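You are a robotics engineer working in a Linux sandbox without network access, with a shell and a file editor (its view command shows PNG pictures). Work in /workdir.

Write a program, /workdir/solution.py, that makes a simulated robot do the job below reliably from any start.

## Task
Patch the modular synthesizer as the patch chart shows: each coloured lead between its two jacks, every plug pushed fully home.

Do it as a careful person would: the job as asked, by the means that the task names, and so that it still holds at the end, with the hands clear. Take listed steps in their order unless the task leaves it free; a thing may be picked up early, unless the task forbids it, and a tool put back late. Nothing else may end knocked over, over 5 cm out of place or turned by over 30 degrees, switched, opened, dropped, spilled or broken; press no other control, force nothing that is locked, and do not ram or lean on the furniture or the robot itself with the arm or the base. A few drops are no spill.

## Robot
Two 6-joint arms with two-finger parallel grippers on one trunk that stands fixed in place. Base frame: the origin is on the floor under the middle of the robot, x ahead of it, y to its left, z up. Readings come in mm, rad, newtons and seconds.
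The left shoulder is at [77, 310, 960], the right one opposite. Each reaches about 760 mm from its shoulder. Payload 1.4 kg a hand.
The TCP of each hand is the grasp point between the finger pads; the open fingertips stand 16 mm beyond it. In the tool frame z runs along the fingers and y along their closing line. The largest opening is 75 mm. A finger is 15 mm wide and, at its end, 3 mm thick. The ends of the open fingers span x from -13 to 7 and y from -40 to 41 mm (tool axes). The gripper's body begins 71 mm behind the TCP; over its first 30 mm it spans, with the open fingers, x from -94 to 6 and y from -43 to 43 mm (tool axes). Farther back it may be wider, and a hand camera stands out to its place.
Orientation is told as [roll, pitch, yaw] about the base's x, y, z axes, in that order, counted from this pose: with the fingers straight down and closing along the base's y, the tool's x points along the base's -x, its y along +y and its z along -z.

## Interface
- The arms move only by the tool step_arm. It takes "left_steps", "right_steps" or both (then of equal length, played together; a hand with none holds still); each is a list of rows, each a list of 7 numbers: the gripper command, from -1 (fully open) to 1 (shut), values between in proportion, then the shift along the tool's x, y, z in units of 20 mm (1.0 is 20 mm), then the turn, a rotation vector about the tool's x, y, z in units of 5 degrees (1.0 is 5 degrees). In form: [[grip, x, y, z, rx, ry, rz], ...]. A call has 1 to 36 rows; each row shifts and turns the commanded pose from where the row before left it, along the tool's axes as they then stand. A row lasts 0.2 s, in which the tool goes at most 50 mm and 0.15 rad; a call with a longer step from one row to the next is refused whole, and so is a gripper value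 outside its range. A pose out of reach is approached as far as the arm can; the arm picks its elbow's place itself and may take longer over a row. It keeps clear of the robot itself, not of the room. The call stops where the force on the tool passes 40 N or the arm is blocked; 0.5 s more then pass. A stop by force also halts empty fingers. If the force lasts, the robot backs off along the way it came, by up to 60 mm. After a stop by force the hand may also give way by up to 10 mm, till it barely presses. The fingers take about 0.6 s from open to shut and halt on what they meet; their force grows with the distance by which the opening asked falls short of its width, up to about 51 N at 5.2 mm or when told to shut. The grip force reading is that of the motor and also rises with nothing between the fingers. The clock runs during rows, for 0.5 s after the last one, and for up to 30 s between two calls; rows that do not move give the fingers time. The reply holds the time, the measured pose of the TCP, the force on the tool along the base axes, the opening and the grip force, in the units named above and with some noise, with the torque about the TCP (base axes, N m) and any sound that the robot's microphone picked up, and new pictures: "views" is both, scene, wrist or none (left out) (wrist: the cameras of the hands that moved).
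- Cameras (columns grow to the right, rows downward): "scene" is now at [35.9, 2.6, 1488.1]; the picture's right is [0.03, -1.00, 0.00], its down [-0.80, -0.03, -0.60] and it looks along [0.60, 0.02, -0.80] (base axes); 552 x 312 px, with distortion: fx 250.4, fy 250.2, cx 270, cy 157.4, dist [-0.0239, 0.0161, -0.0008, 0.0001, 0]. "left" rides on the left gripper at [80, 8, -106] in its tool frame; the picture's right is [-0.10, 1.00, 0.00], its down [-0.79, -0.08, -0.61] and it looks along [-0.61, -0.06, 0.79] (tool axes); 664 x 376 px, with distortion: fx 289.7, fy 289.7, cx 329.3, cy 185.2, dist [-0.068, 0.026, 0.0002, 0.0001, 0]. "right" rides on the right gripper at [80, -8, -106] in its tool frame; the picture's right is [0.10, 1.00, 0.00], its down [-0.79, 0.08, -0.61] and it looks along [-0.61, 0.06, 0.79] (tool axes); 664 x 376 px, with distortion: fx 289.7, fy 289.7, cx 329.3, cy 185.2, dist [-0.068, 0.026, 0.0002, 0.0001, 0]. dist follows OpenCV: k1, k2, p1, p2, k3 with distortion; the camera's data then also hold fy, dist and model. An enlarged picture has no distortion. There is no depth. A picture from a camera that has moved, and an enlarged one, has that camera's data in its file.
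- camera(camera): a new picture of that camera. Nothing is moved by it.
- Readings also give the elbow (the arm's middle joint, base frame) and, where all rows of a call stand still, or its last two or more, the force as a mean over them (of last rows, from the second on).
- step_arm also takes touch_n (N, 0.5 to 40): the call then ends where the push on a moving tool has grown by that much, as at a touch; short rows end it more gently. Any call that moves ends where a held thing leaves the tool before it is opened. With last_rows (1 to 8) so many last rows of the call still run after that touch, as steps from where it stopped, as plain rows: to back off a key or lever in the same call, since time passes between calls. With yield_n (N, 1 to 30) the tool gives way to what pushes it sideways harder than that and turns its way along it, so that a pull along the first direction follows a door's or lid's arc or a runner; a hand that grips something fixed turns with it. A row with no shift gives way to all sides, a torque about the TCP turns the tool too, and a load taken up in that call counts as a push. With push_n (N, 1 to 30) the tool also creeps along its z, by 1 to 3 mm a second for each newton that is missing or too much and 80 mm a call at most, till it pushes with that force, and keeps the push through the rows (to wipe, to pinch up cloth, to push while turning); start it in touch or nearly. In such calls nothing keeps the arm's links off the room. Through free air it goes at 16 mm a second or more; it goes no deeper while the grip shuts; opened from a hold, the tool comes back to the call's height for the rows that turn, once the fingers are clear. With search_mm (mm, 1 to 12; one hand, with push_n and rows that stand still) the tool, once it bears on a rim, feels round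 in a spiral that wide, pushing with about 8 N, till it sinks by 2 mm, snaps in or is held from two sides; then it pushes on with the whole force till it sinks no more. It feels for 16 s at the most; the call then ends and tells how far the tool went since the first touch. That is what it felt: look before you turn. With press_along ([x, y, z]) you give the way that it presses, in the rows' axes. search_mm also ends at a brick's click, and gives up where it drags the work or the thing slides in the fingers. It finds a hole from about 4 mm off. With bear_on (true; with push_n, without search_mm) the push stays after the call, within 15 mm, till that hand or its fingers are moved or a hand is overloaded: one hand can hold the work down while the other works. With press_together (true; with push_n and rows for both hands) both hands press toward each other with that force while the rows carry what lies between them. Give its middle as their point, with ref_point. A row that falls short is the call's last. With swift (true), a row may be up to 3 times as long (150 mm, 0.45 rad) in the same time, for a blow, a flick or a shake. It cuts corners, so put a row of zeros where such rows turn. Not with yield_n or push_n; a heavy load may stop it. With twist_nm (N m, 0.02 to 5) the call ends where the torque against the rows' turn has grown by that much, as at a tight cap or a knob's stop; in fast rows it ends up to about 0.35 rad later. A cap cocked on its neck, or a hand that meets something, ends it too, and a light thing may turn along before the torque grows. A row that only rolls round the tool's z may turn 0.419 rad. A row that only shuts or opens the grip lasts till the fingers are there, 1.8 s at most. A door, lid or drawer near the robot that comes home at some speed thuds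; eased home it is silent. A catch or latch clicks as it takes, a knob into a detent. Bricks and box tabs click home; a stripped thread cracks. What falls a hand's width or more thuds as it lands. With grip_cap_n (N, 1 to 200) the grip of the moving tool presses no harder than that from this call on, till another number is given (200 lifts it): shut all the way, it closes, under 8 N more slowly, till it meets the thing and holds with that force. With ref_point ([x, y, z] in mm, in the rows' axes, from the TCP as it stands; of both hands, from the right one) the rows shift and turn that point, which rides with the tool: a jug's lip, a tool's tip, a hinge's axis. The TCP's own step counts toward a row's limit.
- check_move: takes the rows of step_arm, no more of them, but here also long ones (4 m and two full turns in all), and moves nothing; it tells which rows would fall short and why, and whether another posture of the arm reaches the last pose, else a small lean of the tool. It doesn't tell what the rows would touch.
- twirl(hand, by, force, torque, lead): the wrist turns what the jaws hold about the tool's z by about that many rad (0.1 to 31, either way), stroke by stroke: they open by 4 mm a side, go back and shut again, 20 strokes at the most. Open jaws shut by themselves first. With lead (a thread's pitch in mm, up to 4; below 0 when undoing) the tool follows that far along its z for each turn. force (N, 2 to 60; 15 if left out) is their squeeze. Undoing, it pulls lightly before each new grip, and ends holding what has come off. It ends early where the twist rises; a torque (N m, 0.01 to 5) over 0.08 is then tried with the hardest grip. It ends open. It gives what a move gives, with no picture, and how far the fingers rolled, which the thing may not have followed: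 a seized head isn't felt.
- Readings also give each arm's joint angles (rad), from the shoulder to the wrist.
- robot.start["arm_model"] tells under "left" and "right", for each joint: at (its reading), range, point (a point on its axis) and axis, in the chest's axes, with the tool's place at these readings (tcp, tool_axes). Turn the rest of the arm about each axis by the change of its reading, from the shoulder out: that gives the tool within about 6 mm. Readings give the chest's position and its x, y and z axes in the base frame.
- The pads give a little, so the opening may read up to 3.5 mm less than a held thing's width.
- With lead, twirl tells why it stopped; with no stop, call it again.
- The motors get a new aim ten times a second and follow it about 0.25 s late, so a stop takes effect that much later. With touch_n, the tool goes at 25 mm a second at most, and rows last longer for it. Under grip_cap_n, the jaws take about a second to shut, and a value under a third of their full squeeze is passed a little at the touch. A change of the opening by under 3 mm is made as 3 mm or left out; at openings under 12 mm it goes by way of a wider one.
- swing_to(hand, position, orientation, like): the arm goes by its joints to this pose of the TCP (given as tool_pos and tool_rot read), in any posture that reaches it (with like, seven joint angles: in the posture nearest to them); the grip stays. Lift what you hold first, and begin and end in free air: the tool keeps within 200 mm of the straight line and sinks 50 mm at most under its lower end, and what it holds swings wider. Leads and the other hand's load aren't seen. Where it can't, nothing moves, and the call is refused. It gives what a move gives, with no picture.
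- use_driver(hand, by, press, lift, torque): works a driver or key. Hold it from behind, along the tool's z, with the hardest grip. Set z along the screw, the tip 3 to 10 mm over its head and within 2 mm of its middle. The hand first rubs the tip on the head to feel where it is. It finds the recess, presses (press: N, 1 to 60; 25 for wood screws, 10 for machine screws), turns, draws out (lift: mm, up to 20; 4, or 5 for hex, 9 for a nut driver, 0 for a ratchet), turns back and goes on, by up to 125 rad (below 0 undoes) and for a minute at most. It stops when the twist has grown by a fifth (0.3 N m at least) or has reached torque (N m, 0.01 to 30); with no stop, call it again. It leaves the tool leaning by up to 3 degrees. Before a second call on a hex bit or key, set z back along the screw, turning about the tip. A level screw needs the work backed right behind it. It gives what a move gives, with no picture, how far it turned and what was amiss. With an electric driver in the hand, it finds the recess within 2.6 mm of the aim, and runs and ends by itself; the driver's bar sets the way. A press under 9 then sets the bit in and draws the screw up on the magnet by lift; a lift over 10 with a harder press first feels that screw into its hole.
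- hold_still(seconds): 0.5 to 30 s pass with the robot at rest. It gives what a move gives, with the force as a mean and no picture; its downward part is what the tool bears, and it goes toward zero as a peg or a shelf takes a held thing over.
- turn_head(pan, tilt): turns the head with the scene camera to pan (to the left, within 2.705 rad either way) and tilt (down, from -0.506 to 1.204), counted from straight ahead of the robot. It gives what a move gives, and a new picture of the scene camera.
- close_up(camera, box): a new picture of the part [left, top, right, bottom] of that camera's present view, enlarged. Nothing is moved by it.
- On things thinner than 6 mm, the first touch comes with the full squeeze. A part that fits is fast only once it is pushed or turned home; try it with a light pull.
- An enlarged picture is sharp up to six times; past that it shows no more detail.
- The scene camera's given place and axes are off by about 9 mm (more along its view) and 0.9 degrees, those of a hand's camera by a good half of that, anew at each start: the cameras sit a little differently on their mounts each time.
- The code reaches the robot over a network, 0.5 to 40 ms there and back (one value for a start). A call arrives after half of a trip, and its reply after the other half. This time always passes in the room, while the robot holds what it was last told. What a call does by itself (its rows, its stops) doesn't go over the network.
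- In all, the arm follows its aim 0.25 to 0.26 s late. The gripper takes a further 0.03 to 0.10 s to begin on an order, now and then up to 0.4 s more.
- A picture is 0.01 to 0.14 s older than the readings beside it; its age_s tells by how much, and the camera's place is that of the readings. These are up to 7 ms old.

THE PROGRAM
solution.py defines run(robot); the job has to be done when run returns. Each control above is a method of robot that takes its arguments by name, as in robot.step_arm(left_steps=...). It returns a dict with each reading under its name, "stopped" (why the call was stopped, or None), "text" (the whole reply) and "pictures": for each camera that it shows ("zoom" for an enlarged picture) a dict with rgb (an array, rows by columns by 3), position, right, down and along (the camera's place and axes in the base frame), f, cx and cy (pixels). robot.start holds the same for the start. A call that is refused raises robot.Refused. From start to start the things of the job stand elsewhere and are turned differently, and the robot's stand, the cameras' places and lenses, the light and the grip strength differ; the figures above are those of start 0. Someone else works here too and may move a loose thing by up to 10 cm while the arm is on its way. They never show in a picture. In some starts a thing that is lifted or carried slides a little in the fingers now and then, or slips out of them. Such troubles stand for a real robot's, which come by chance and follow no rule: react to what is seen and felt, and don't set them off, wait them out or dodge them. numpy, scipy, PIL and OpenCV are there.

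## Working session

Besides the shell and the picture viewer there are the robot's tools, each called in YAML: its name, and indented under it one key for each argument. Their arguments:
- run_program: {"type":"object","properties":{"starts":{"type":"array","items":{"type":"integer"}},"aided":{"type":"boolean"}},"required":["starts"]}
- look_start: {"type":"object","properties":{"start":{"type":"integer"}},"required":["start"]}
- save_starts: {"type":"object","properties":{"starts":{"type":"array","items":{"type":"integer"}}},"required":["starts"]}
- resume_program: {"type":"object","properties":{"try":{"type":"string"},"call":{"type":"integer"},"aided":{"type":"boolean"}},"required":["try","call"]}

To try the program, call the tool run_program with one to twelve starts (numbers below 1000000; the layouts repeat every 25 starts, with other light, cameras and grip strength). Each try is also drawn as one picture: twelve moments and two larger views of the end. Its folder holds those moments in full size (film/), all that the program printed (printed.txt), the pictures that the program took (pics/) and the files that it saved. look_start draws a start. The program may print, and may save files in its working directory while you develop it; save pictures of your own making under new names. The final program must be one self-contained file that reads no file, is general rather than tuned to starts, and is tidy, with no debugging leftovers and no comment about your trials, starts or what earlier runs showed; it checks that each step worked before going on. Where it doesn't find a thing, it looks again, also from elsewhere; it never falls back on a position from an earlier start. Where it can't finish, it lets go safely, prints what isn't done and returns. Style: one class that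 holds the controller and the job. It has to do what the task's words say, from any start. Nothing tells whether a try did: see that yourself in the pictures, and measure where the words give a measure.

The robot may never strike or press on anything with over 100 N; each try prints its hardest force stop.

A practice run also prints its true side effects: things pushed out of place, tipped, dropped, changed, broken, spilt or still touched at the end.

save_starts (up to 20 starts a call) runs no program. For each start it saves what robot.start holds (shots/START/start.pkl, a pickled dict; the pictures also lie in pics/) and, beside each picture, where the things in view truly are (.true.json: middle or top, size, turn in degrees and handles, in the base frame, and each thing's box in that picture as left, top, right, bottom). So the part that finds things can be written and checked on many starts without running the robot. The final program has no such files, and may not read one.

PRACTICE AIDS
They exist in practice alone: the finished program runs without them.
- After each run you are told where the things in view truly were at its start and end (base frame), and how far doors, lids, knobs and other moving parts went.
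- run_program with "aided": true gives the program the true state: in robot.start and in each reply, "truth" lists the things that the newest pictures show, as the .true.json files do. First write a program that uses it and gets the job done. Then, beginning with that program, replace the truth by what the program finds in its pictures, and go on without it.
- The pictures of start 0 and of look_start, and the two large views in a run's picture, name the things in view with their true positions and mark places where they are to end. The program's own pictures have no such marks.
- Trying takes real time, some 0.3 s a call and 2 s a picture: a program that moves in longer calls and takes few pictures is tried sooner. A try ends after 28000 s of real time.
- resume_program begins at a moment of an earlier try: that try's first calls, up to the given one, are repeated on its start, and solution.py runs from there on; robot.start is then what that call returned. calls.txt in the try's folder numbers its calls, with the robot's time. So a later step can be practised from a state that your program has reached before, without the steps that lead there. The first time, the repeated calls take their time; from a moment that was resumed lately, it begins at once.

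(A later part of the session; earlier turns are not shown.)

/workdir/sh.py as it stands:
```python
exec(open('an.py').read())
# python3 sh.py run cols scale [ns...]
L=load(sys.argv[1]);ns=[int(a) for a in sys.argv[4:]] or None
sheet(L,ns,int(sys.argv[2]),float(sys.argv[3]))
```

run_program:
  starts: [14,210,10,81,246,245,17,287,293,220,203,216]
  aided: true

```text
start 14: the program ran to its end; ended at 541 s after 399 calls; force stops 0; side effects: none; picture: runs/037_start14/film.png
truly, at the start (base frame, mm): red patch lead middle [625.0, 25.0, 752.0]; patch plug middle [710.0, 47.0, 755.0], turned -90.0 degrees; patch plug middle [710.0, 3.0, 755.0], turned -90.0 degrees; yellow patch lead middle [625.0, 115.0, 752.0]; patch plug middle [710.0, 137.0, 755.0], turned -90.0 degrees; green patch lead middle [625.0, -155.0, 752.0]; patch plug middle [710.0, -133.0, 755.0], turned -90.0 degrees; patch plug middle [710.0, -177.0, 755.0], turned -90.0 degrees; blue patch lead middle [625.0, -65.0, 752.0]; patch plug middle [710.0, -43.0, 755.0], turned -90.0 degrees; patch plug middle [710.0, -87.0, 755.0], turned -90.0 degrees; modular synthesizer middle [492.0, -20.0, 791.0], turned -90.0 degrees; synthesizer work board middle [535.0, -20.0, 744.0], turned -90.0 degrees
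truly, at the end (base frame, mm): red patch lead middle [373.0, 46.0, 783.0]; patch plug middle [439.0, 128.0, 783.0], turned 91.0 degrees; patch plug middle [439.0, -36.0, 783.0], turned 90.0 degrees; yellow patch lead middle [355.0, 75.0, 770.0]; patch plug middle [439.0, 96.0, 783.0], turned -90.0 degrees; patch plug middle [439.0, 62.0, 783.0], turned -90.0 degrees; green patch lead middle [366.0, -52.0, 774.0]; patch plug middle [439.0, -4.0, 783.0], turned 91.0 degrees; patch plug middle [439.0, -102.0, 783.0], turned 89.0 degrees; blue patch lead middle [361.0, -103.0, 778.0]; patch plug middle [439.0, -70.0, 783.0], turned 91.0 degrees; patch plug middle [439.0, -135.0, 783.0], turned 89.0 degrees
seated {0, 1, 2, 4, 5, 6, 7, 8} []

start 210: the program ran to its end; ended at 461 s after 355 calls; force stops 1, the hardest at 40 N; side effects: none; picture: runs/037_start210/film.png
truly, at the start (base frame, mm): red patch lead middle [625.0, 75.0, 752.0]; patch plug middle [710.0, 97.0, 755.0], turned -90.0 degrees; patch plug middle [710.0, 53.0, 755.0], turned -90.0 degrees; yellow patch lead middle [625.0, 165.0, 752.0]; patch plug middle [710.0, 187.0, 755.0], turned -90.0 degrees; patch plug middle [710.0, 143.0, 755.0], turned -90.0 degrees; green patch lead middle [625.0, -105.0, 752.0]; blue patch lead middle [625.0, -15.0, 752.0]; patch plug middle [710.0, 7.0, 755.0], turned -90.0 degrees; patch plug middle [710.0, -37.0, 755.0], turned -90.0 degrees; modular synthesizer middle [492.0, 30.0, 791.0], turned -90.0 degrees; synthesizer work board middle [535.0, 30.0, 744.0], turned -90.0 degrees
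truly, at the end (base frame, mm): red patch lead middle [373.0, 96.0, 787.0]; patch plug middle [439.0, 178.0, 783.0], turned 91.0 degrees; patch plug middle [439.0, 14.0, 783.0], turned 89.0 degrees; yellow patch lead middle [354.0, 125.0, 774.0]; patch plug middle [439.0, 112.0, 783.0], turned 90.0 degrees; patch plug middle [439.0, 146.0, 783.0], turned 90.0 degrees; green patch lead middle [366.0, -2.0, 775.0]; patch plug middle [439.0, 46.0, 783.0], turned 91.0 degrees; patch plug middle [439.0, -52.0, 783.0], turned 89.0 degrees; blue patch lead middle [361.0, -52.0, 778.0]; patch plug middle [439.0, -19.0, 783.0], turned 90.0 degrees; patch plug middle [439.0, -85.0, 783.0], turned 89.0 degrees
seated {0, 1, 2, 4, 5, 6, 7, 8} []

start 10: the program ran to its end; ended at 558 s after 418 calls; force stops 0; side effects: none; picture: runs/037_start10/film.png
truly, at the start (base frame, mm): red patch lead middle [625.0, 75.0, 752.0]; patch plug middle [710.0, 97.0, 755.0], turned -90.0 degrees; patch plug middle [710.0, 53.0, 755.0], turned -90.0 degrees; yellow patch lead middle [625.0, 165.0, 752.0]; patch plug middle [710.0, 187.0, 755.0], turned -90.0 degrees; patch plug middle [710.0, 143.0, 755.0], turned -90.0 degrees; green patch lead middle [625.0, -105.0, 752.0]; patch plug middle [710.0, -83.0, 755.0], turned -90.0 degrees; patch plug middle [710.0, -127.0, 755.0], turned -90.0 degrees; blue patch lead middle [625.0, -15.0, 752.0]; patch plug middle [710.0, 7.0, 755.0], turned -90.0 degrees; patch plug middle [710.0, -37.0, 755.0], turned -90.0 degrees; modular synthesizer middle [492.0, 30.0, 791.0], turned -90.0 degrees; synthesizer work board middle [535.0, 30.0, 744.0], turned -90.0 degrees
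truly, at the end (base frame, mm): red patch lead middle [374.0, 95.0, 788.0]; patch plug middle [440.0, 178.0, 783.0], turned 91.0 degrees; patch plug middle [440.0, 13.0, 783.0], turned 90.0 degrees; yellow patch lead middle [360.0, 128.0, 771.0]; patch plug middle [440.0, 145.0, 783.0], turned 91.0 degrees; patch plug middle [440.0, 113.0, 783.0], turned 90.0 degrees; green patch lead middle [367.0, -2.0, 776.0]; patch plug middle [440.0, 46.0, 783.0], turned 91.0 degrees; patch plug middle [440.0, -52.0, 783.0], turned 89.0 degrees; blue patch lead middle [362.0, -53.0, 779.0]; patch plug middle [440.0, -20.0, 783.0], turned 91.0 degrees; patch plug middle [439.0, -85.0, 783.0], turned 89.0 degrees
seated {0, 1, 2, 4, 5, 6, 7, 8} []

start 81: the program ran to its end; ended at 481 s after 354 calls; force stops 0; side effects: none; picture: runs/037_start81/film.png
truly, at the start (base frame, mm): red patch lead middle [625.0, 125.0, 752.0]; patch plug middle [710.0, 147.0, 755.0], turned -90.0 degrees; patch plug middle [710.0, 103.0, 755.0], turned -90.0 degrees; yellow patch lead middle [625.0, 215.0, 752.0]; patch plug middle [710.0, 237.0, 755.0], turned -90.0 degrees; patch plug middle [710.0, 193.0, 755.0], turned -90.0 degrees; green patch lead middle [625.0, -55.0, 752.0]; patch plug middle [710.0, -77.0, 755.0], turned -90.0 degrees; blue patch lead middle [625.0, 35.0, 752.0]; patch plug middle [710.0, 57.0, 755.0], turned -90.0 degrees; patch plug middle [710.0, 13.0, 755.0], turned -90.0 degrees; modular synthesizer middle [492.0, 80.0, 791.0], turned -90.0 degrees; synthesizer work board middle [535.0, 80.0, 744.0], turned -90.0 degrees
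truly, at the end (base frame, mm): red patch lead middle [375.0, 151.0, 779.0]; patch plug middle [444.0, 230.0, 783.0], turned 90.0 degrees; patch plug middle [442.0, 66.0, 783.0], turned 88.0 degrees; yellow patch lead middle [367.0, 155.0, 776.0]; patch plug middle [443.0, 164.0, 783.0], turned 89.0 degrees; patch plug middle [444.0, 197.0, 783.0], turned 90.0 degrees; green patch lead middle [368.0, 51.0, 779.0]; patch plug middle [442.0, 98.0, 783.0], turned 90.0 degrees; patch plug middle [440.0, 0.0, 783.0], turned 88.0 degrees; blue patch lead middle [358.0, 2.0, 775.0]; patch plug middle [440.0, -34.0, 783.0], turned 89.0 degrees; patch plug middle [441.0, 32.0, 783.0], turned 66.0 degrees
seated {0, 1, 2, 4, 5, 6, 7, 8} []

start 246: the program ran to its end; ended at 924 s after 749 calls; force stops 13, the hardest at 51 N; side effects: none; picture: runs/037_start246/film.png
truly, at the start (base frame, mm): red patch lead middle [625.0, -75.0, 752.0]; patch plug middle [710.0, -53.0, 755.0], turned -90.0 degrees; patch plug middle [710.0, -97.0, 755.0], turned -90.0 degrees; yellow patch lead middle [625.0, 15.0, 752.0]; patch plug middle [710.0, 37.0, 755.0], turned -90.0 degrees; patch plug middle [710.0, -7.0, 755.0], turned -90.0 degrees; green patch lead middle [625.0, -255.0, 752.0]; patch plug middle [710.0, -233.0, 755.0], turned -90.0 degrees; patch plug middle [710.0, -277.0, 755.0], turned -90.0 degrees; blue patch lead middle [625.0, -165.0, 752.0]; patch plug middle [710.0, -143.0, 755.0], turned -90.0 degrees; patch plug middle [710.0, -187.0, 755.0], turned -90.0 degrees; modular synthesizer middle [492.0, -120.0, 791.0], turned -90.0 degrees; synthesizer work board middle [535.0, -120.0, 744.0], turned -90.0 degrees
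truly, at the end (base frame, mm): red patch lead middle [381.0, 39.0, 766.0]; patch plug middle [416.0, -52.0, 755.0], turned 38.0 degrees; patch plug middle [481.0, 40.0, 782.0], turned 80.0 degrees; yellow patch lead middle [403.0, 202.0, 747.0]; patch plug middle [465.0, 164.0, 748.0], turned 85.0 degrees; patch plug middle [459.0, 135.0, 747.0], turned 29.0 degrees; green patch lead middle [312.0, -370.0, 742.0]; patch plug middle [399.0, -337.0, 746.0], turned -87.0 degrees; patch plug middle [395.0, -410.0, 746.0], turned -96.0 degrees; blue patch lead middle [314.0, -208.0, 751.0]; patch plug middle [400.0, -173.0, 755.0], turned -84.0 degrees; patch plug middle [399.0, -236.0, 755.0], turned -88.0 degrees; modular synthesizer middle [516.0, -116.0, 791.0], turned -99.0 degrees
seated set() ['stopped early\n']

start 245: the program ran to its end; ended at 717 s after 565 calls; force stops 7, the hardest at 53 N; side effects: none; picture: runs/037_start245/film.png
truly, at the start (base frame, mm): red patch lead middle [625.0, -25.0, 752.0]; patch plug middle [710.0, -3.0, 755.0], turned -90.0 degrees; patch plug middle [710.0, -47.0, 755.0], turned -90.0 degrees; yellow patch lead middle [625.0, 65.0, 752.0]; patch plug middle [710.0, 87.0, 755.0], turned -90.0 degrees; patch plug middle [710.0, 43.0, 755.0], turned -90.0 degrees; green patch lead middle [625.0, -205.0, 752.0]; patch plug middle [710.0, -183.0, 755.0], turned -90.0 degrees; patch plug middle [710.0, -227.0, 755.0], turned -90.0 degrees; blue patch lead middle [625.0, -115.0, 752.0]; patch plug middle [710.0, -93.0, 755.0], turned -90.0 degrees; patch plug middle [710.0, -137.0, 755.0], turned -90.0 degrees; modular synthesizer middle [492.0, -70.0, 791.0], turned -90.0 degrees; synthesizer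 work board middle [535.0, -70.0, 744.0], turned -90.0 degrees
truly, at the end (base frame, mm): red patch lead middle [379.0, 95.0, 767.0]; patch plug middle [427.0, 22.0, 755.0], turned 54.0 degrees; patch plug middle [477.0, 88.0, 783.0], turned 81.0 degrees; yellow patch lead middle [628.0, 65.0, 752.0]; patch plug middle [713.0, 87.0, 755.0], turned -91.0 degrees; patch plug middle [713.0, 43.0, 755.0], turned -88.0 degrees; green patch lead middle [380.0, -79.0, 777.0]; patch plug middle [460.0, -43.0, 783.0], turned 82.0 degrees; patch plug middle [444.0, -140.0, 783.0], turned 80.0 degrees; blue patch lead middle [367.0, -130.0, 778.0]; patch plug middle [449.0, -108.0, 783.0], turned 82.0 degrees; patch plug middle [440.0, -173.0, 783.0], turned 80.0 degrees
seated {8, 4, 6, 7} ['Not done: the red plug is not home in jack 1 from the left\n', 'Not done: the red plug is not home in jack 6 from the left\n', 'Not done: the yellow plug is not home in jack 2 from the left\n', 'Not done: the yellow plug is not home in jack 3 from the left\n']

start 17: the program ran to its end; ended at 450 s after 341 calls; force stops 0; side effects: none; picture: runs/037_start17/film.png
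truly, at the start (base frame, mm): red patch lead middle [625.0, 75.0, 752.0]; patch plug middle [710.0, 97.0, 755.0], turned -90.0 degrees; patch plug middle [710.0, 53.0, 755.0], turned -90.0 degrees; yellow patch lead middle [625.0, 165.0, 752.0]; patch plug middle [710.0, 187.0, 755.0], turned -90.0 degrees; patch plug middle [710.0, 143.0, 755.0], turned -90.0 degrees; green patch lead middle [625.0, -105.0, 752.0]; patch plug middle [710.0, -83.0, 755.0], turned -90.0 degrees; patch plug middle [710.0, -127.0, 755.0], turned -90.0 degrees; blue patch lead middle [625.0, -15.0, 752.0]; patch plug middle [710.0, 7.0, 755.0], turned -90.0 degrees; patch plug middle [710.0, -37.0, 755.0], turned -90.0 degrees; modular synthesizer middle [492.0, 30.0, 791.0], turned -90.0 degrees; synthesizer work board middle [535.0, 30.0, 744.0], turned -90.0 degrees
truly, at the end (base frame, mm): red patch lead middle [372.0, 96.0, 786.0]; patch plug middle [437.0, 178.0, 783.0], turned 91.0 degrees; patch plug middle [438.0, 14.0, 783.0], turned 89.0 degrees; yellow patch lead middle [354.0, 125.0, 774.0]; patch plug middle [438.0, 113.0, 783.0], turned 90.0 degrees; patch plug middle [438.0, 146.0, 783.0], turned 90.0 degrees; green patch lead middle [365.0, -2.0, 775.0]; patch plug middle [438.0, 46.0, 783.0], turned 91.0 degrees; patch plug middle [438.0, -52.0, 783.0], turned 89.0 degrees; blue patch lead middle [359.0, -52.0, 778.0]; patch plug middle [438.0, -19.0, 783.0], turned 90.0 degrees; patch plug middle [437.0, -85.0, 783.0], turned 89.0 degrees
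seated {0, 1, 2, 4, 5, 6, 7, 8} []

start 287: the program ran to its end; ended at 471 s after 348 calls; force stops 0; side effects: none; picture: runs/037_start287/film.png
truly, at the start (base frame, mm): red patch lead middle [628.0, 23.0, 752.0]; patch plug middle [714.0, 42.0, 755.0], turned -92.0 degrees; patch plug middle [712.0, -2.0, 755.0], turned -92.0 degrees; yellow patch lead middle [630.0, 114.0, 752.0]; patch plug middle [717.0, 132.0, 755.0], turned -92.0 degrees; patch plug middle [715.0, 88.0, 755.0], turned -92.0 degrees; green patch lead middle [622.0, -157.0, 752.0]; blue patch lead middle [625.0, -67.0, 752.0]; modular synthesizer middle [494.0, -18.0, 791.0], turned -92.0 degrees; synthesizer work board middle [536.0, -19.0, 744.0], turned -92.0 degrees
truly, at the end (base frame, mm): red patch lead middle [380.0, 50.0, 787.0]; patch plug middle [447.0, 131.0, 783.0], turned 90.0 degrees; patch plug middle [445.0, -34.0, 783.0], turned 89.0 degrees; yellow patch lead middle [362.0, 78.0, 775.0]; patch plug middle [446.0, 65.0, 783.0], turned 89.0 degrees; patch plug middle [447.0, 98.0, 783.0], turned 89.0 degrees; green patch lead middle [371.0, -48.0, 775.0]; patch plug middle [445.0, -1.0, 783.0], turned 90.0 degrees; patch plug middle [443.0, -99.0, 783.0], turned 88.0 degrees; blue patch lead middle [365.0, -99.0, 778.0]; patch plug middle [444.0, -67.0, 783.0], turned 90.0 degrees; patch plug middle [443.0, -132.0, 783.0], turned 88.0 degrees
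seated {0, 1, 2, 4, 5, 6, 7, 8} []

start 293: the program ran to its end; ended at 494 s after 359 calls; force stops 0; side effects: none; picture: runs/037_start293/film.png
truly, at the start (base frame, mm): red patch lead middle [625.0, 25.0, 752.0]; patch plug middle [710.0, 47.0, 755.0], turned -90.0 degrees; patch plug middle [710.0, 3.0, 755.0], turned -90.0 degrees; yellow patch lead middle [625.0, 115.0, 752.0]; patch plug middle [710.0, 137.0, 755.0], turned -90.0 degrees; patch plug middle [710.0, 93.0, 755.0], turned -90.0 degrees; green patch lead middle [625.0, -155.0, 752.0]; patch plug middle [710.0, -133.0, 755.0], turned -90.0 degrees; patch plug middle [710.0, -177.0, 755.0], turned -90.0 degrees; blue patch lead middle [625.0, -65.0, 752.0]; patch plug middle [710.0, -43.0, 755.0], turned -90.0 degrees; patch plug middle [710.0, -87.0, 755.0], turned -90.0 degrees; modular synthesizer middle [492.0, -20.0, 791.0], turned -90.0 degrees; synthesizer work board middle [535.0, -20.0, 744.0], turned -90.0 degrees
truly, at the end (base frame, mm): red patch lead middle [374.0, 43.0, 786.0]; patch plug middle [440.0, 127.0, 783.0], turned 92.0 degrees; patch plug middle [442.0, -38.0, 783.0], turned 91.0 degrees; yellow patch lead middle [356.0, 73.0, 775.0]; patch plug middle [441.0, 61.0, 783.0], turned 91.0 degrees; patch plug middle [440.0, 94.0, 783.0], turned 91.0 degrees; green patch lead middle [369.0, -54.0, 775.0]; patch plug middle [441.0, -5.0, 783.0], turned 92.0 degrees; patch plug middle [443.0, -103.0, 783.0], turned 90.0 degrees; blue patch lead middle [364.0, -105.0, 778.0]; patch plug middle [442.0, -71.0, 783.0], turned 91.0 degrees; patch plug middle [443.0, -136.0, 783.0], turned 90.0 degrees
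seated {0, 1, 2, 4, 5, 6, 7, 8} []

start 220: the program ran to its end; ended at 482 s after 360 calls; force stops 1, the hardest at 40 N; side effects: none; picture: runs/037_start220/film.png
truly, at the start (base frame, mm): red patch lead middle [625.0, -25.0, 752.0]; patch plug middle [710.0, -3.0, 755.0], turned -90.0 degrees; patch plug middle [710.0, -47.0, 755.0], turned -90.0 degrees; yellow patch lead middle [625.0, 65.0, 752.0]; patch plug middle [710.0, 87.0, 755.0], turned -90.0 degrees; patch plug middle [710.0, 43.0, 755.0], turned -90.0 degrees; green patch lead middle [625.0, -205.0, 752.0]; patch plug middle [710.0, -183.0, 755.0], turned -90.0 degrees; patch plug middle [710.0, -227.0, 755.0], turned -90.0 degrees; blue patch lead middle [625.0, -115.0, 752.0]; patch plug middle [710.0, -93.0, 755.0], turned -90.0 degrees; patch plug middle [710.0, -137.0, 755.0], turned -90.0 degrees; modular synthesizer middle [492.0, -70.0, 791.0], turned -90.0 degrees; synthesizer work board middle [535.0, -70.0, 744.0], turned -90.0 degrees
truly, at the end (base frame, mm): red patch lead middle [380.0, -5.0, 780.0]; patch plug middle [439.0, -86.0, 783.0], turned -91.0 degrees; patch plug middle [439.0, 78.0, 783.0], turned -89.0 degrees; yellow patch lead middle [353.0, 28.0, 780.0]; patch plug middle [439.0, 12.0, 783.0], turned 90.0 degrees; patch plug middle [439.0, 45.0, 783.0], turned 90.0 degrees; green patch lead middle [366.0, -102.0, 771.0]; patch plug middle [439.0, -54.0, 783.0], turned 90.0 degrees; patch plug middle [437.0, -152.0, 783.0], turned 89.0 degrees; blue patch lead middle [361.0, -153.0, 777.0]; patch plug middle [439.0, -120.0, 783.0], turned 91.0 degrees; patch plug middle [438.0, -185.0, 783.0], turned 89.0 degrees
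seated {0, 1, 2, 4, 5, 6, 7, 8} []

start 203: the program ran to its end; ended at 477 s after 352 calls; force stops 0; side effects: none; picture: runs/037_start203/film.png
truly, at the start (base frame, mm): red patch lead middle [625.0, 25.0, 752.0]; patch plug middle [710.0, 47.0, 755.0], turned -90.0 degrees; patch plug middle [710.0, 3.0, 755.0], turned -90.0 degrees; yellow patch lead middle [625.0, 115.0, 752.0]; patch plug middle [710.0, 137.0, 755.0], turned -90.0 degrees; patch plug middle [710.0, 93.0, 755.0], turned -90.0 degrees; green patch lead middle [625.0, -155.0, 752.0]; patch plug middle [710.0, -133.0, 755.0], turned -90.0 degrees; patch plug middle [710.0, -177.0, 755.0], turned -90.0 degrees; blue patch lead middle [625.0, -65.0, 752.0]; patch plug middle [710.0, -43.0, 755.0], turned -90.0 degrees; patch plug middle [710.0, -87.0, 755.0], turned -90.0 degrees; modular synthesizer middle [492.0, -20.0, 791.0], turned -90.0 degrees; synthesizer work board middle [535.0, -20.0, 744.0], turned -90.0 degrees
truly, at the end (base frame, mm): red patch lead middle [378.0, 51.0, 784.0]; patch plug middle [451.0, 130.0, 783.0], turned 89.0 degrees; patch plug middle [445.0, -35.0, 783.0], turned 87.0 degrees; yellow patch lead middle [370.0, 60.0, 776.0]; patch plug middle [449.0, 64.0, 783.0], turned 88.0 degrees; patch plug middle [450.0, 97.0, 783.0], turned 89.0 degrees; green patch lead middle [372.0, -48.0, 773.0]; patch plug middle [446.0, -2.0, 783.0], turned 88.0 degrees; patch plug middle [442.0, -101.0, 783.0], turned 87.0 degrees; blue patch lead middle [364.0, -98.0, 778.0]; patch plug middle [444.0, -68.0, 783.0], turned 88.0 degrees; patch plug middle [440.0, -133.0, 783.0], turned 87.0 degrees
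seated {0, 1, 2, 4, 5, 6, 7, 8} []

start 216: the program ran to its end; ended at 493 s after 355 calls; force stops 0; side effects: none; picture: runs/037_start216/film.png
truly, at the start (base frame, mm): red patch lead middle [624.0, 22.0, 752.0]; patch plug middle [709.0, 45.0, 755.0], turned -89.0 degrees; patch plug middle [710.0, 1.0, 755.0], turned -89.0 degrees; yellow patch lead middle [622.0, 112.0, 752.0]; patch plug middle [707.0, 135.0, 755.0], turned -89.0 degrees; patch plug middle [708.0, 91.0, 755.0], turned -89.0 degrees; green patch lead middle [628.0, -159.0, 752.0]; patch plug middle [713.0, -135.0, 755.0], turned -89.0 degrees; patch plug middle [714.0, -179.0, 755.0], turned -89.0 degrees; blue patch lead middle [626.0, -69.0, 752.0]; patch plug middle [711.0, -45.0, 755.0], turned -89.0 degrees; patch plug middle [712.0, -89.0, 755.0], turned -89.0 degrees; modular synthesizer middle [492.0, -26.0, 791.0], turned -89.0 degrees; synthesizer work board middle [535.0, -25.0, 744.0], turned -89.0 degrees
truly, at the end (base frame, mm): red patch lead middle [377.0, 28.0, 786.0]; patch plug middle [437.0, 116.0, 783.0], turned 96.0 degrees; patch plug middle [449.0, -48.0, 783.0], turned 95.0 degrees; yellow patch lead middle [356.0, 56.0, 775.0]; patch plug middle [442.0, 50.0, 783.0], turned 95.0 degrees; patch plug middle [439.0, 83.0, 783.0], turned 94.0 degrees; green patch lead middle [378.0, -69.0, 775.0]; patch plug middle [447.0, -16.0, 783.0], turned 95.0 degrees; patch plug middle [454.0, -114.0, 783.0], turned 93.0 degrees; blue patch lead middle [377.0, -121.0, 777.0]; patch plug middle [452.0, -81.0, 783.0], turned 95.0 degrees; patch plug middle [457.0, -147.0, 783.0], turned 94.0 degrees
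seated {0, 1, 2, 4, 5, 6, 7, 8} []
```

```bash
cd /workdir; grep -n "PLUG\|SEAT\|LAY_\|STOPPED\|SURVEY\| -> \|hold None" runs/037_start246/dev.txt | cut -c1-170 | head -50
```

```text
13:[25 t23] SURVEY True synth [ 0.04 -0.03] -0.0 true (array([ 450., -120.]), np.float64(0.0))
22:[25 t23] LAY_LEAD green right [215.0, -158.0, -2.0, 30.0, 39.0] 42 67.0 0
30:[34 t43]  -> None
31:[38 t45] SURVEY True synth [-0.02  0.02] 0.0 true (array([ 451., -120.]), np.float64(0.0))
34:[38 t45] TAKE_PLUG green right [-43.0, -166.0, 18.0, -0.0, 180.0]
38:[42 t51]  -> False
40:[47 t54] SURVEY True synth [ 0.03 -0.  ] -0.0 true (array([ 451., -120.]), np.float64(0.0))
41:[47 t54] TAKE_PLUG green right [-38.0, -234.0, 9.0, -6.0, 180.0]
45:[51 t60]  -> False
47:[56 t64] SURVEY True synth [ 0.05 -0.  ] -0.0 true (array([ 451., -120.]), np.float64(0.0))
48:[56 t64] TAKE_PLUG green right [-41.0, -166.0, 18.0, -0.0, 180.0]
52:[60 t69]  -> False
54:[65 t74] SURVEY True synth [ 0.03 -0.01] 0.0 true (array([ 451., -120.]), np.float64(0.0))
55:[65 t74] TAKE_PLUG green right [-37.0, -234.0, 9.0, -6.0, 180.0]
59:[69 t79]  -> False
61:[74 t83] SURVEY True synth [ 0.04 -0.  ] 0.0 true (array([ 451., -120.]), np.float64(0.0))
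62:[74 t83] LAY_LEAD green right [-104.0, -166.0, -3.0, -0.0, 24.0] 32 67.0 0
70:[85 t97]  -> None
71:[89 t99] SURVEY True synth [ 0.07 -0.01] -0.0 true (array([ 451., -120.]), np.float64(0.0))
74:[89 t99] TAKE_PLUG green right [-38.0, -123.0, 18.0, -0.0, 180.0]
78:[93 t105]  -> False
80:[98 t108] SURVEY True synth [ 0.05 -0.01] 0.0 true (array([ 451., -120.]), np.float64(0.0))
81:[98 t108] TAKE_PLUG green right [-49.0, -227.0, 9.0, -18.0, 180.0]
85:[102 t114]  -> False
87:[107 t118] SURVEY True synth [ 0.04 -0.  ] 0.0 true (array([ 451., -120.]), np.float64(0.0))
88:[107 t118] TAKE_PLUG green right [-37.0, -122.0, 18.0, -0.0, 180.0]
92:[111 t123]  -> False
94:[116 t127] SURVEY True synth [ 0.08 -0.01] 0.0 true (array([ 451., -120.]), np.float64(0.0))
95:[116 t127] TAKE_PLUG green right [-46.0, -227.0, 9.0, -18.0, 180.0]
99:[120 t133]  -> False
101:[125 t136] SURVEY True synth [ 0.05 -0.04] 0.0 true (array([ 451., -120.]), np.float64(0.0))
102:[125 t136] LAY_LEAD green right [-100.0, -127.0, -3.0, 6.0, 24.0] 32 67.0 0
110:[139 t153]  -> None
111:[143 t155] SURVEY True synth [ 0.06 -0.04] 0.0 true (array([ 451., -120.]), np.float64(0.0))
114:[143 t155] TAKE_PLUG green right [-43.0, -234.0, 9.0, 6.0, 180.0]
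118:[147 t160]  -> False
120:[152 t164] SURVEY True synth [ 0.09 -0.07] 0.0 true (array([ 451., -120.]), np.float64(0.0))
121:[152 t164] TAKE_PLUG green right [-41.0, -290.0, 9.0, -0.0, 180.0]
125:[156 t169]  -> False
127:[161 t172] SURVEY True synth [ 0.07 -0.04] 0.0 true (array([ 451., -120.]), np.float64(0.0))
128:[161 t172] TAKE_PLUG green right [-42.0, -234.0, 9.0, 6.0, 180.0]
132:[165 t178]  -> False
134:[170 t181] SURVEY True synth [ 0.08 -0.03] 0.0 true (array([ 451., -120.]), np.float64(0.0))
135:[170 t181] LAY_LEAD blue right [224.0, -67.0, -2.0, 54.0, 45.0] 54 57.0 0
143:[179 t204]  -> None
144:[183 t206] SURVEY True synth [ 0.14 -0.08] 0.0 true (array([ 451., -120.]), np.float64(0.0))
147:[183 t206] TAKE_PLUG blue right [-43.0, -165.0, 18.0, -0.0, 180.0]
151:[187 t212]  -> False
153:[192 t216] SURVEY True synth [ 0.1  -0.05] 0.0 true (array([ 451., -120.]), np.float64(0.0))
154:[192 t216] TAKE_PLUG blue right [-42.0, -165.0, 18.0, -0.0, 180.0]
```

```bash
cd /workdir && grep -n "START_PLUG\|SEAT\|STOPPED\|SURVEY\|hold None" runs/037_start245/dev.txt | cut -c1-150 | sed -n 18,50p
```

```text
336:[333 t417] SURVEY True synth [-1.34 -0.02] -0.6 true (array([449.01, -70.27]), np.float64(-1.0))
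350:[339 t427] START_PLUG red left 0
373:[363 t455] SURVEY True synth [-1.19  0.1 ] -0.7 true (array([449.01, -70.27]), np.float64(-1.0))
386:[372 t466] SURVEY True synth [-1.07  0.1 ] -0.7 true (array([449.01, -70.27]), np.float64(-1.0))
398:[378 t476] START_PLUG red left 0
414:[394 t494] SEAT left 0 7.974921260794483
426:[410 t517] SURVEY True synth [5.59 3.7 ] -3.5 true (array([456.06, -66.8 ]), np.float64(-3.0))
433:[410 t517] SEAT left 0 4.829419545770634
445:[426 t546] SURVEY True synth [12.01  6.16] -6.0 true (array([462.23, -63.61]), np.float64(-6.0))
452:[426 t546] SEAT left 0 4.08405770667423
463:    STOPPED 438 stopped in row 12 (left hand): the arm was blocked (hand on something outside); the commanded pose is now the measured one
467:[445 t579] SURVEY True synth [19.22  9.06] -8.8 true (array([469.52, -61.43]), np.float64(-9.0))
474:[445 t579] SEAT left 0 3.9073805739269005
480:    STOPPED 452 stopped in row 3 (left hand): the force on the tool passed its limit at 53 N (the readings are from after the stop); the commanded
485:[460 t598] SURVEY True synth [19.3   9.04] -8.8 true (array([469.52, -61.43]), np.float64(-9.0))
491:[460 t598] SEAT left 0 3.902007570264402
497:    STOPPED 467 stopped in row 3 (left hand): the force on the tool passed its limit at 49 N (the readings are from after the stop); the commanded
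502:[475 t617] SURVEY True synth [19.32  9.02] -8.9 true (array([469.52, -61.43]), np.float64(-9.0))
508:[475 t617] SEAT left 0 3.8867320885679533
514:    STOPPED 482 stopped in row 3 (left hand): the force on the tool passed its limit at 48 N (the readings are from after the stop); the commanded
519:[490 t636] SURVEY True synth [19.3   9.04] -8.9 true (array([469.52, -61.43]), np.float64(-9.0))
525:[490 t636] SEAT left 0 3.899023139249607
531:    STOPPED 497 stopped in row 3 (left hand): the force on the tool passed its limit at 53 N (the readings are from after the stop); the commanded
536:[505 t654] SURVEY True synth [19.42  9.06] -8.9 true (array([469.52, -61.43]), np.float64(-9.0))
542:[505 t654] SEAT left 0 3.8764376623599333
548:    STOPPED 512 stopped in row 3 (left hand): the force on the tool passed its limit at 46 N (the readings are from after the stop); the commanded
553:[520 t672] SURVEY True synth [19.41  9.07] -8.9 true (array([469.52, -61.43]), np.float64(-9.0))
559:[520 t672] SEAT left 0 3.929295443010062
565:    STOPPED 527 stopped in row 3 (left hand): the force on the tool passed its limit at 53 N (the readings are from after the stop); the commanded
570:[535 t691] SURVEY True synth [19.4   9.06] -8.9 true (array([469.52, -61.43]), np.float64(-9.0))
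576:[535 t691] SEAT left 0 3.9464506477872874
582:    STOPPED 542 stopped in row 3 (left hand): the force on the tool passed its limit at 48 N (the readings are from after the stop); the commanded
587:[550 t709] SURVEY True synth [19.38  9.08] -8.9 true (array([469.52, -61.43]), np.float64(-9.0))
```

```bash
cd /workdir && sed -n '1,12p;31,48p' runs/037_start246/dev.txt | cut -c1-220; grep -n "START_PLUG\|SEAT" runs/037_start246/dev.txt | cut -c1-80 | head; echo; sed -n '350,373p;398,484p' runs/037_start245/dev.txt | grep -v "jack . gap" | cut -c1-220; python3 sh.py 037_start246 3 1 37 41 50 77
```

```text
[6 t7] fingertips left False
[7 t7] fingertips right True
[9 t8] fingertips left True
[11 t10]   synth by left [-23.8  14.1 -13.3] [-1.9 -0.1 -1.2] 
[12 t10]   synth by right [-49.   31.1 -14.6] [-0.5  1.3  0.1] 
[14 t13]   synth by left [ 5.1 -0.4 -2.5] [0.2 0.4 0.2] 
[15 t13]   synth by right [ 3.5  4.8 -3.4] [ 0.2  0.3 -0.1] 
[17 t16]   synth by left [ 1.2 -1.9  6.7] [-0.2 -0.1  0.3] 
[18 t16]   synth by right [-3.1 -3.3 -4.1] [-0.6 -0.1 -0.3] 
[20 t19]   synth by left [-2.  -3.3 -1.6] [-0.   0.9  0.4] 
[21 t19]   synth by right [-6.  -9.3 -1.2] [-0.3  0.5  0.2] 
[21 t19] ARMS True {'red': [0, 5], 'yellow': [1, 2], 'green': [4, 7], 'blue': [6, 8]} [ 483.2  -139.75  763.97] [array([-1.59,  0.22, -0.56,  0.58,  0.41, -0.77]), array([ 0.62, -0.86,  2.06, -2.56, -0.31, -0.14])]
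[38 t45] SURVEY True synth [-0.02  0.02] 0.0 true (array([ 451., -120.]), np.float64(0.0))
     green [ -51.3 -232.4   -7. ] hd-7 pitch-0.0 TRUE [ -54. -232.   -7.] hd-9 tilt91 err [ 2.7 -0.4  0. ]
     green [ -56.2 -165.9    2. ] hd-1 pitch-0.0 TRUE [ -59. -165.    3.] hd-1 tilt95 err [ 2.8 -0.9 -1. ]
[38 t45] TAKE_PLUG green right [-43.0, -166.0, 18.0, -0.0, 180.0]
[40 t49]   plug [ -57.4 -162.3    3.2] hd-1 pitch-3.3 TRUE [ -59. -165.    3.] hd-1 tilt95 err [1.6 2.7 0.2] guess off [-1.3  3.6  1.9]
[41 t50]    ease r tip[ -61.5 -163.2   17.5] lag[3.1 0.1 2.5] w21.4 miss[-1.3  0.9 -0.6]
[42 t51]    ease r tip[ -60.8 -162.6   12.2] lag[ 5.  -0.  13.5] w21.4 miss[ -1.7   0.2 -11.2]
[42 t51]  -> False
[43 t52]    jaws 24 r tip[ -60.3 -162.7   12.1] lag[ 5.4 -0.1 13.4] w24.4
[47 t54] SURVEY True synth [ 0.03 -0.  ] -0.0 true (array([ 451., -120.]), np.float64(0.0))
[47 t54] TAKE_PLUG green right [-38.0, -234.0, 9.0, -6.0, 180.0]
[49 t57]   plug [ -50.5 -227.7   -7.2] hd-9 pitch-1.1 TRUE [ -54. -232.   -7.] hd-9 tilt91 err [ 3.5  4.3 -0.2] guess off [0.6 4.3 0.1]
[50 t59]    ease r tip[ -57.3 -226.3    5.7] lag[ 1.3 -0.   1.7] w21.4 miss[ 1.4 -0.6  1. ]
[51 t60]    ease r tip[ -55.9 -227.4    2.8] lag[ 1.4  0.1 13.7] w21.4 miss[  0.1   0.5 -12. ]
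[51 t60]  -> False
[52 t61]    jaws 24 r tip[ -55.3 -227.4    4.2] lag[ 2.   0.1 15. ] w24.4
[56 t64] SURVEY True synth [ 0.05 -0.  ] -0.0 true (array([ 451., -120.]), np.float64(0.0))
[56 t64] TAKE_PLUG green right [-41.0, -166.0, 18.0, -0.0, 180.0]
271:[340 t393] START_PLUG red left 0
300:[370 t430] SEAT left 0 8.380029734919805
316:[387 t459] SEAT left 0 9.699438085670579
334:[407 t496] SEAT left 0 5.548868575492122
347:[422 t515] SEAT left 0 5.626897413652387
366:[442 t552] SEAT left 0 5.551773050361419
379:[457 t571] SEAT left 0 5.611666839413147
392:[472 t590] SEAT left 0 5.513548326766227
407:[487 t609] SEAT left 0 5.581136416082813
420:[502 t628] SEAT left 0 5.654461648951212

[339 t427] START_PLUG red left 0
[340 t427]   synth by left [-1.5 -0.4 -1.8] [ 0.1  0.  -0. ] pin [-21.8 151.6  24.7] [-47.1 151.8  27.8] hd-1 pitch6.9 TRUE [-49.7 151.4  24. ] hd89 tilt85 err [2.5 0.4 3.8]
[342 t432]    ease r tip[19.7 72.  75. ] lag[1.2 0.1 3.4] w0.0 miss[0.9 0.  1.1]
[343 t432]    ease r tip[26.3 75.2 73.8] lag[ 6.4  3.5 11.8] w0.0 miss[-5.4 -2.9 -8.3]
[344 t432]   held foot [12.6  3.2 -2.7] rot [-0.8 -8.2  0.1]
[345 t432]   synth by left [-1.7 -0.5 -1.5] [ 0.   0.  -0.1] pin [-20.7 152.2  30.3] [-45.9 152.1  26.8] hd0 pitch-7.9 TRUE [-50.7 151.4  24. ] hd88 tilt85 err [4.7 0.7 2.8]
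[346 t434]    ease l tip[-33.9 148.2  35.7] lag[-3.   0.9 -0.3] w10.6 miss[-0.7 -2.8  0.3]
[347 t434]   synth by left [-2.5  2.8 -2.8] [-0.   0.5  0.1] pin [ -5.4 148.9  34.2] [-30.9 148.6  33.9] hd1 pitch-0.8 TRUE [-36.6 148.7  32. ] hd83 tilt78 err [ 5.7 -0.   1.9]
[348 t438]    feel l tip[-30.  148.   35.6] lag[-8.2  0.5 -0.3] w10.6
[349 t438]   synth by left [-1.7  2.6 -3.6] [-0.2  0.4  0.1] pin [ -2.2 148.5  34.7] [-27.7 148.7  35. ] hd-0 pitch0.7 TRUE [-32.6 148.7  33. ] hd80 tilt77 err [ 5.  -0.1  2. ]
[350 t439]    ease l tip[-30.8 146.5  33.5] lag[-3.5  0.4 -4.8] w10.6 miss[-7.9  1.4  2.1]
[351 t439]   held foot [13.5  3.1 -2.1] rot [ 0.3 -9.6 -0.4]
[352 t439]   synth by left [-2.   1.  -2.4] [-0.1  0.2 -0. ] pin [ -2.  148.3  32.7] [-27.4 148.6  31.9] hd-1 pitch-1.6 TRUE [-32.6 148.7  29. ] hd83 tilt78 err [ 5.2 -0.1  2.9]
[353 t444]    feel l tip[-30.5 149.   33.5] lag[-9.5  0.4 -1.6] w10.6
[354 t444]   synth by left [-0.8  2.9 -3.3] [-0.1  0.3  0.3] pin [ -2.2 149.   33.1] [-27.7 149.4  32.9] hd-1 pitch-0.6 TRUE [-32.6 149.7  30. ] hd81 tilt77 err [ 4.9 -0.3  2.9]
[355 t445]    ease l tip[-31.2 147.9  33. ] lag[-4.9  0.7 -4.7] w10.6 miss[-7.9  1.   0.7]
[356 t445]   held None 10.6
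[356 t445]  -> None
[357 t449] PUT_DOWN red left [-42.0, 150.0, 18.0, -18.0, 180.0]
[357 t449]   spot (np.float64(-55.0), np.float64(240.0))
[358 t452]    carry True
[358 t452]  -> None
[359 t452]    jaws 24 l tip[-56.  239.5  -5.1] lag[-1.  -0.5  0.8] w23.7
[363 t455] SURVEY True synth [-1.19  0.1 ] -0.7 true (array([449.01, -70.27]), np.float64(-1.0))
[378 t476] START_PLUG red left 0
[379 t476]   synth by left [-2.1 -0.3 -1.8] [ 0.  -0.1 -0.2] pin [-18.4 153.   31.4] [-43.6 153.1  27.3] hd-0 pitch-9.3 TRUE [-42.7 152.5  27. ] hd-1 tilt91 err [-0.9  0.5  0.3]
[381 t480]    ease r tip[19.8 72.6 75. ] lag[1.3 0.5 3. ] w0.0 miss[ 0.2 -0.4  1.2]
[382 t481]    ease r tip[23.4 74.4 73.6] lag[ 4.2  3.  11.2] w0.0 miss[-3.2 -2.  -8.1]
[383 t481]   held foot [16.1  2.9 -3.5] rot [-0.3  0.  -0.1]
[384 t481]   synth by left [-2.2 -0.2 -1.5] [ 0.  -0.  -0.1] pin [-15.6 152.8  27.2] [-41.1 152.8  27.3] hd-0 pitch0.3 TRUE [-42.7 152.5  27. ] hd-1 tilt91 err [1.6 0.3 0.3]
[385 t483]    ease l tip[-39.4 146.8  33.8] lag[-2.4  1.8 -1.8] w10.9 miss[ 0.2 -1.2  1.2]
[386 t483]   synth by left [-0.2  1.5 -1.7] [0.1 0.  0.1] pin [ -8.9 148.4  31.9] [-34.4 148.4  31.9] hd-0 pitch-0.1 TRUE [-35.6 147.7  32. ] hd-1 tilt91 err [ 1.2  0.7 -0.1]
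[387 t484]    ease l tip[-33.  146.9  35.5] lag[-2.2  0.2 -1.2] w10.9 miss[-0.9  0.4 -0.5]
[388 t484]   synth by left [-0.4  2.  -1.9] [0.1 0.2 0.2] pin [ -2.  148.   33.9] [-27.5 148.   33.6] hd-0 pitch-0.5 TRUE [-29.6 147.8  33. ] hd-1 tilt91 err [2.1 0.3 0.6]
[389 t488]    feel l tip[-27.3 147.3  31.2] lag[-2.5  0.4 -5.4] w10.9
[390 t488]   synth by left [-0.9  1.5 -2.3] [ 0.   0.3 -0.2] pin [  3.  148.7  29.9] [-22.5 148.7  29.9] hd0 pitch-0.1 TRUE [-23.6 147.9  30. ] hd-1 tilt91 err [ 1.1  0.8 -0.1]
[391 t492]    stroke 13 0 True l tip[-25.2 146.1  31.2] lag[-0.4 -0.7 -5.4] w10.9[-3.4, 3.6, -2.4] | r tip[20.9 76.3 73.6] lag[ 5.7  7.6 17. ] w0.0[-5.6, -2.9, 2.2]
[392 t492]   synth by left [-1.7  0.4 -2.2] [ 0.   0.2 -0.2] pin [  6.  148.7  30. ] [-19.5 148.6  29.9] hd0 pitch-0.4 TRUE [-20.6 147.9  29. ] hd-1 tilt91 err [1.1 0.7 0.9]
[393 t493]  -> 7.974921260794483
[394 t494]    jaws 24 l tip[-25.  141.2  32. ] lag[ 0.1 -4.6  0.7] w24.0
[394 t494] SEAT left 0 7.974921260794483
[396 t496]   synth by left [ 1.5 -0.4  2.5] [ 0.3  0.1 -0.5] 
[397 t497]    ease l tip[-19.1 150.3  43.6] lag[-0.8 -1.4  1.7] w24.0 miss[ 0.9 -2.   1.8]
[398 t498]    ease l tip[-19.9 149.1  29.7] lag[-2.2  1.  -0.6] w24.0 miss[ 1.8 -0.8  1.7]
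[399 t499]    jaws 0 l tip[-19.9 146.8  30.1] lag[-2.2 -1.2 -0.2] w10.9
[400 t503]    stroke 23.0 6.0 True l tip[-16.2 146.3  30.2] lag[-2.3 -0.5  0.1] w10.9[-0.8, 0.2, 1.4] | r tip[18.5 78.5 73.6] lag[ 5.1  9.1 16.9] w0.0[-0.1, 1.1, 3.4]
[402 t504]    ease r tip[27.2 71.3 83.2] lag[-3.   2.1 -2.7] w0.0 miss[-2.9  0.7 -2.7]
[403 t505]    ease r tip[25.9 72.8 73.8] lag[2.5 1.7 8.2] w0.0 miss[-1.7 -0.8 -4.2]
[404 t509]    stroke 26.0 2.3 True l tip[ -9.6 147.7  31. ] lag[4.1 0.8 0.8] w11.2[3.7, -0.7, 0.3] | r tip[26.3 74.  73.7] lag[ 8.   7.8 16.8] w0.0[4.0, 1.8, 2.4]
[405 t513]    stroke 29.0 0 True l tip[ -3.6 148.8  30.7] lag[ 5.8  1.2 -0.5] w10.9[6.7, -0.9, -0.7] | r tip[25.2 76.1 73.6] lag[ 6.5  8.6 16.8] w0.0[0.5, 1.2, 1.7]
[406 t514]    jaws 24 l tip[ -6.9 148.1  30.4] lag[ 2.7  0.5 -0.6] w24.0
[406 t514]  -> None
[410 t517] SURVEY True synth [5.59 3.7 ] -3.5 true (array([456.06, -66.8 ]), np.float64(-3.0))
     red [-56.5  78.5   2. ] hd-20 pitch-0.0 TRUE [-57.3  78.9   2. ] hd-26 tilt90 err [ 0.8 -0.5  0. ]
[410 t517] SEAT left 0 4.829419545770634
[412 t521]   synth by left [ 2.5 -0.4  2. ] [ 0.4  0.1 -0.7] 
[414 t526]    ease r tip[25.  71.8 79.4] lag[ 0.4 -0.   3.1] w0.0 miss[0.3 0.1 0.6]
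[415 t527]    ease r tip[27.  72.9 73.7] lag[2.  1.1 7.9] w0.0 miss[-1.7 -0.9 -4.7]
[416 t528]    ease l tip[-16.7 151.1  42.3] lag[-5.   0.2 -2.8] w24.0 miss[ 2.7 -2.9  2.5]
[417 t529]    ease l tip[-17.3 149.7  27.6] lag[-9.7  4.2 -7.7] w24.0 miss[ 3.4 -1.7  3.2]
[418 t530]    jaws 0 l tip[-16.7 147.5  26.6] lag[-9.1  2.1 -8.7] w11.2
[419 t534]    stroke 23.0 2.8 True l tip[-16.9 146.   26.2] lag[-3.  -1.5 -0.4] w11.2[-3.8, 3.5, 1.2] | r tip[24.4 75.1 73.2] lag[ 5.2  9.  16.8] w0.0[-4.0, -1.9, 2.8]
[420 t538]    stroke 26.0 3.0 True l tip[-16.4 146.8  26. ] lag[-2.6  0.6 -0.2] w10.9[-1.3, 1.2, 1.4] | r tip[22.8 76.3 73.2] lag[ 6.   8.3 17.5] w0.0[0.0, 0.1, 3.2]
[421 t542]    stroke 29.0 2.6 True l tip[ -4.5 148.1  26.2] lag[ 9.1  1.3 -0. ] w10.9[7.9, -1.0, 0.0] | r tip[20.7 78.4 73.4] lag[ 5.6  9.2 17.6] w0.0[4.6, 1.3, 1.7]
[422 t543]    jaws 24 l tip[-16.9 147.6  17.8] lag[-3.   0.8 -8. ] w24.0
[422 t543]  -> None
[426 t546] SURVEY True synth [12.01  6.16] -6.0 true (array([462.23, -63.61]), np.float64(-6.0))
     red [-58.4  74.3   2. ] hd-24 pitch-0.0 TRUE [-60.3  73.7   2. ] hd-33 tilt90 err [1.9 0.6 0. ]
[426 t546] SEAT left 0 4.08405770667423
[428 t550]   synth by left [ 2.2 -0.4  1.7] [ 0.5  0.3 -0.6] 
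[430 t555]    ease r tip[26.2 72.8 80.8] lag[-0.9 -0.5  2.3] w0.0 miss[-1.3 -0.8 -1.1]
[431 t556]    ease r tip[28.2 74.1 73.9] lag[2.1 1.7 7.3] w0.0 miss[-3.2 -1.7 -5. ]
[432 t557]    ease l tip[-16.5 149.5  40.6] lag[-4.6 -2.  -3.6] w24.0 miss[ 3.  -1.4  4. ]
[433 t558]    ease l tip[-16.6 149.9  27.7] lag[-8.9 -0.  -7.5] w24.0 miss[ 3.  -1.9  2.8]
[434 t558]    jaws 0 l tip[-15.9 148.   27.7] lag[-8.3 -1.7 -7.6] w10.9
[435 t563]    stroke 23.0 2.1 True l tip[-16.  147.2  27.6] lag[-2.2 -0.9 -0. ] w10.9[-2.2, 0.9, 2.3] | r tip[26.8 75.7 73.4] lag[ 6.1  8.8 17.9] w0.0[3.2, 1.1, 0.7]
[436 t567]    stroke 26.0 2.2 True l tip[-15.6 147.2  27.4] lag[-1.8 -0.1 -0.3] w10.9[-3.6, 1.4, 1.2] | r tip[24.9 76.9 72.7] lag[ 6.   8.7 17.6] w0.0[-6.6, -1.0, 3.7]
[437 t570]    stroke 29.0 1.8 True l tip[ -8.8 147.4  28.1] lag[4.9 0.2 0.6] w10.9[5.7, -2.1, -0.2] | r tip[24.  77.7 73.2] lag[ 6.8  8.3 18.7] w0.0[-1.0, -0.8, 4.0]
    > 438 stopped in row 12 (left hand): the arm was blocked (hand on something outside); the commanded pose is now the measured one
    STOPPED 438 stopped in row 12 (left hand): the arm was blocked (hand on something outside); the commanded pose is now the measured one
[438 t573]    stroke 32.0 0 False l tip[ -1.2 151.2  28.1] lag[0. 0. 0.] w10.9[-9.7, 4.1, 5.2] | r tip[20.6 81.2 74. ] lag[0. 0. 0.] w0.0[-1.2, -0.8, 2.1]
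[439 t574]    jaws 24 l tip[ -1.7 152.7  26.7] lag[-0.6  1.5 -1.5] w24.0
[439 t574]  -> None
[445 t579] SURVEY True synth [19.22  9.06] -8.8 true (array([469.52, -61.43]), np.float64(-9.0))
     red [-61.3  71.4   2. ] hd-27 pitch-0.0 TRUE [-62.5  71.5   2. ] hd-37 tilt90 err [ 1.2 -0.1  0. ]
[445 t579] SEAT left 0 3.9073805739269005
[447 t584]   synth by left [ 2.6 -0.3  1.7] [ 0.4  0.1 -0.6] 
[449 t589]    ease r tip[28.  72.7 82.4] lag[ 2.6 -1.2  4.8] w0.0 miss[-2.6 -0.3 -2.6]
[450 t589]    ease r tip[27.7 74.9 73.5] lag[5.2 1.7 9.4] w0.0 miss[-2.6 -2.5 -4.7]
[451 t590]    ease l tip[-13.2 149.   69.1] lag[ 1.2 -1.4 27.8] w24.3 miss[  0.8  -0.3 -24.1]
    > 452 stopped in row 3 (left hand): the force on the tool passed its limit at 53 N (the readings are from after the stop); the commanded pose is now the measured one
    STOPPED 452 stopped in row 3 (left hand): the force on the tool passed its limit at 53 N (the readings are from after the stop); the commanded pose is now the measured one
[452 t592]    ease l tip[-15.4 151.5  66.6] lag[0. 0. 0.] w24.0 miss[  2.7  -2.6 -35.4]
[453 t592]    jaws 0 l tip[-14.6 150.   65.9] lag[ 0.8 -1.1 -0.6] w0.0
[454 t593]    jaws 24 l tip[-13.9 149.   66.9] lag[ 1.5 -2.   0.3] w24.0
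[454 t593]  -> None
```

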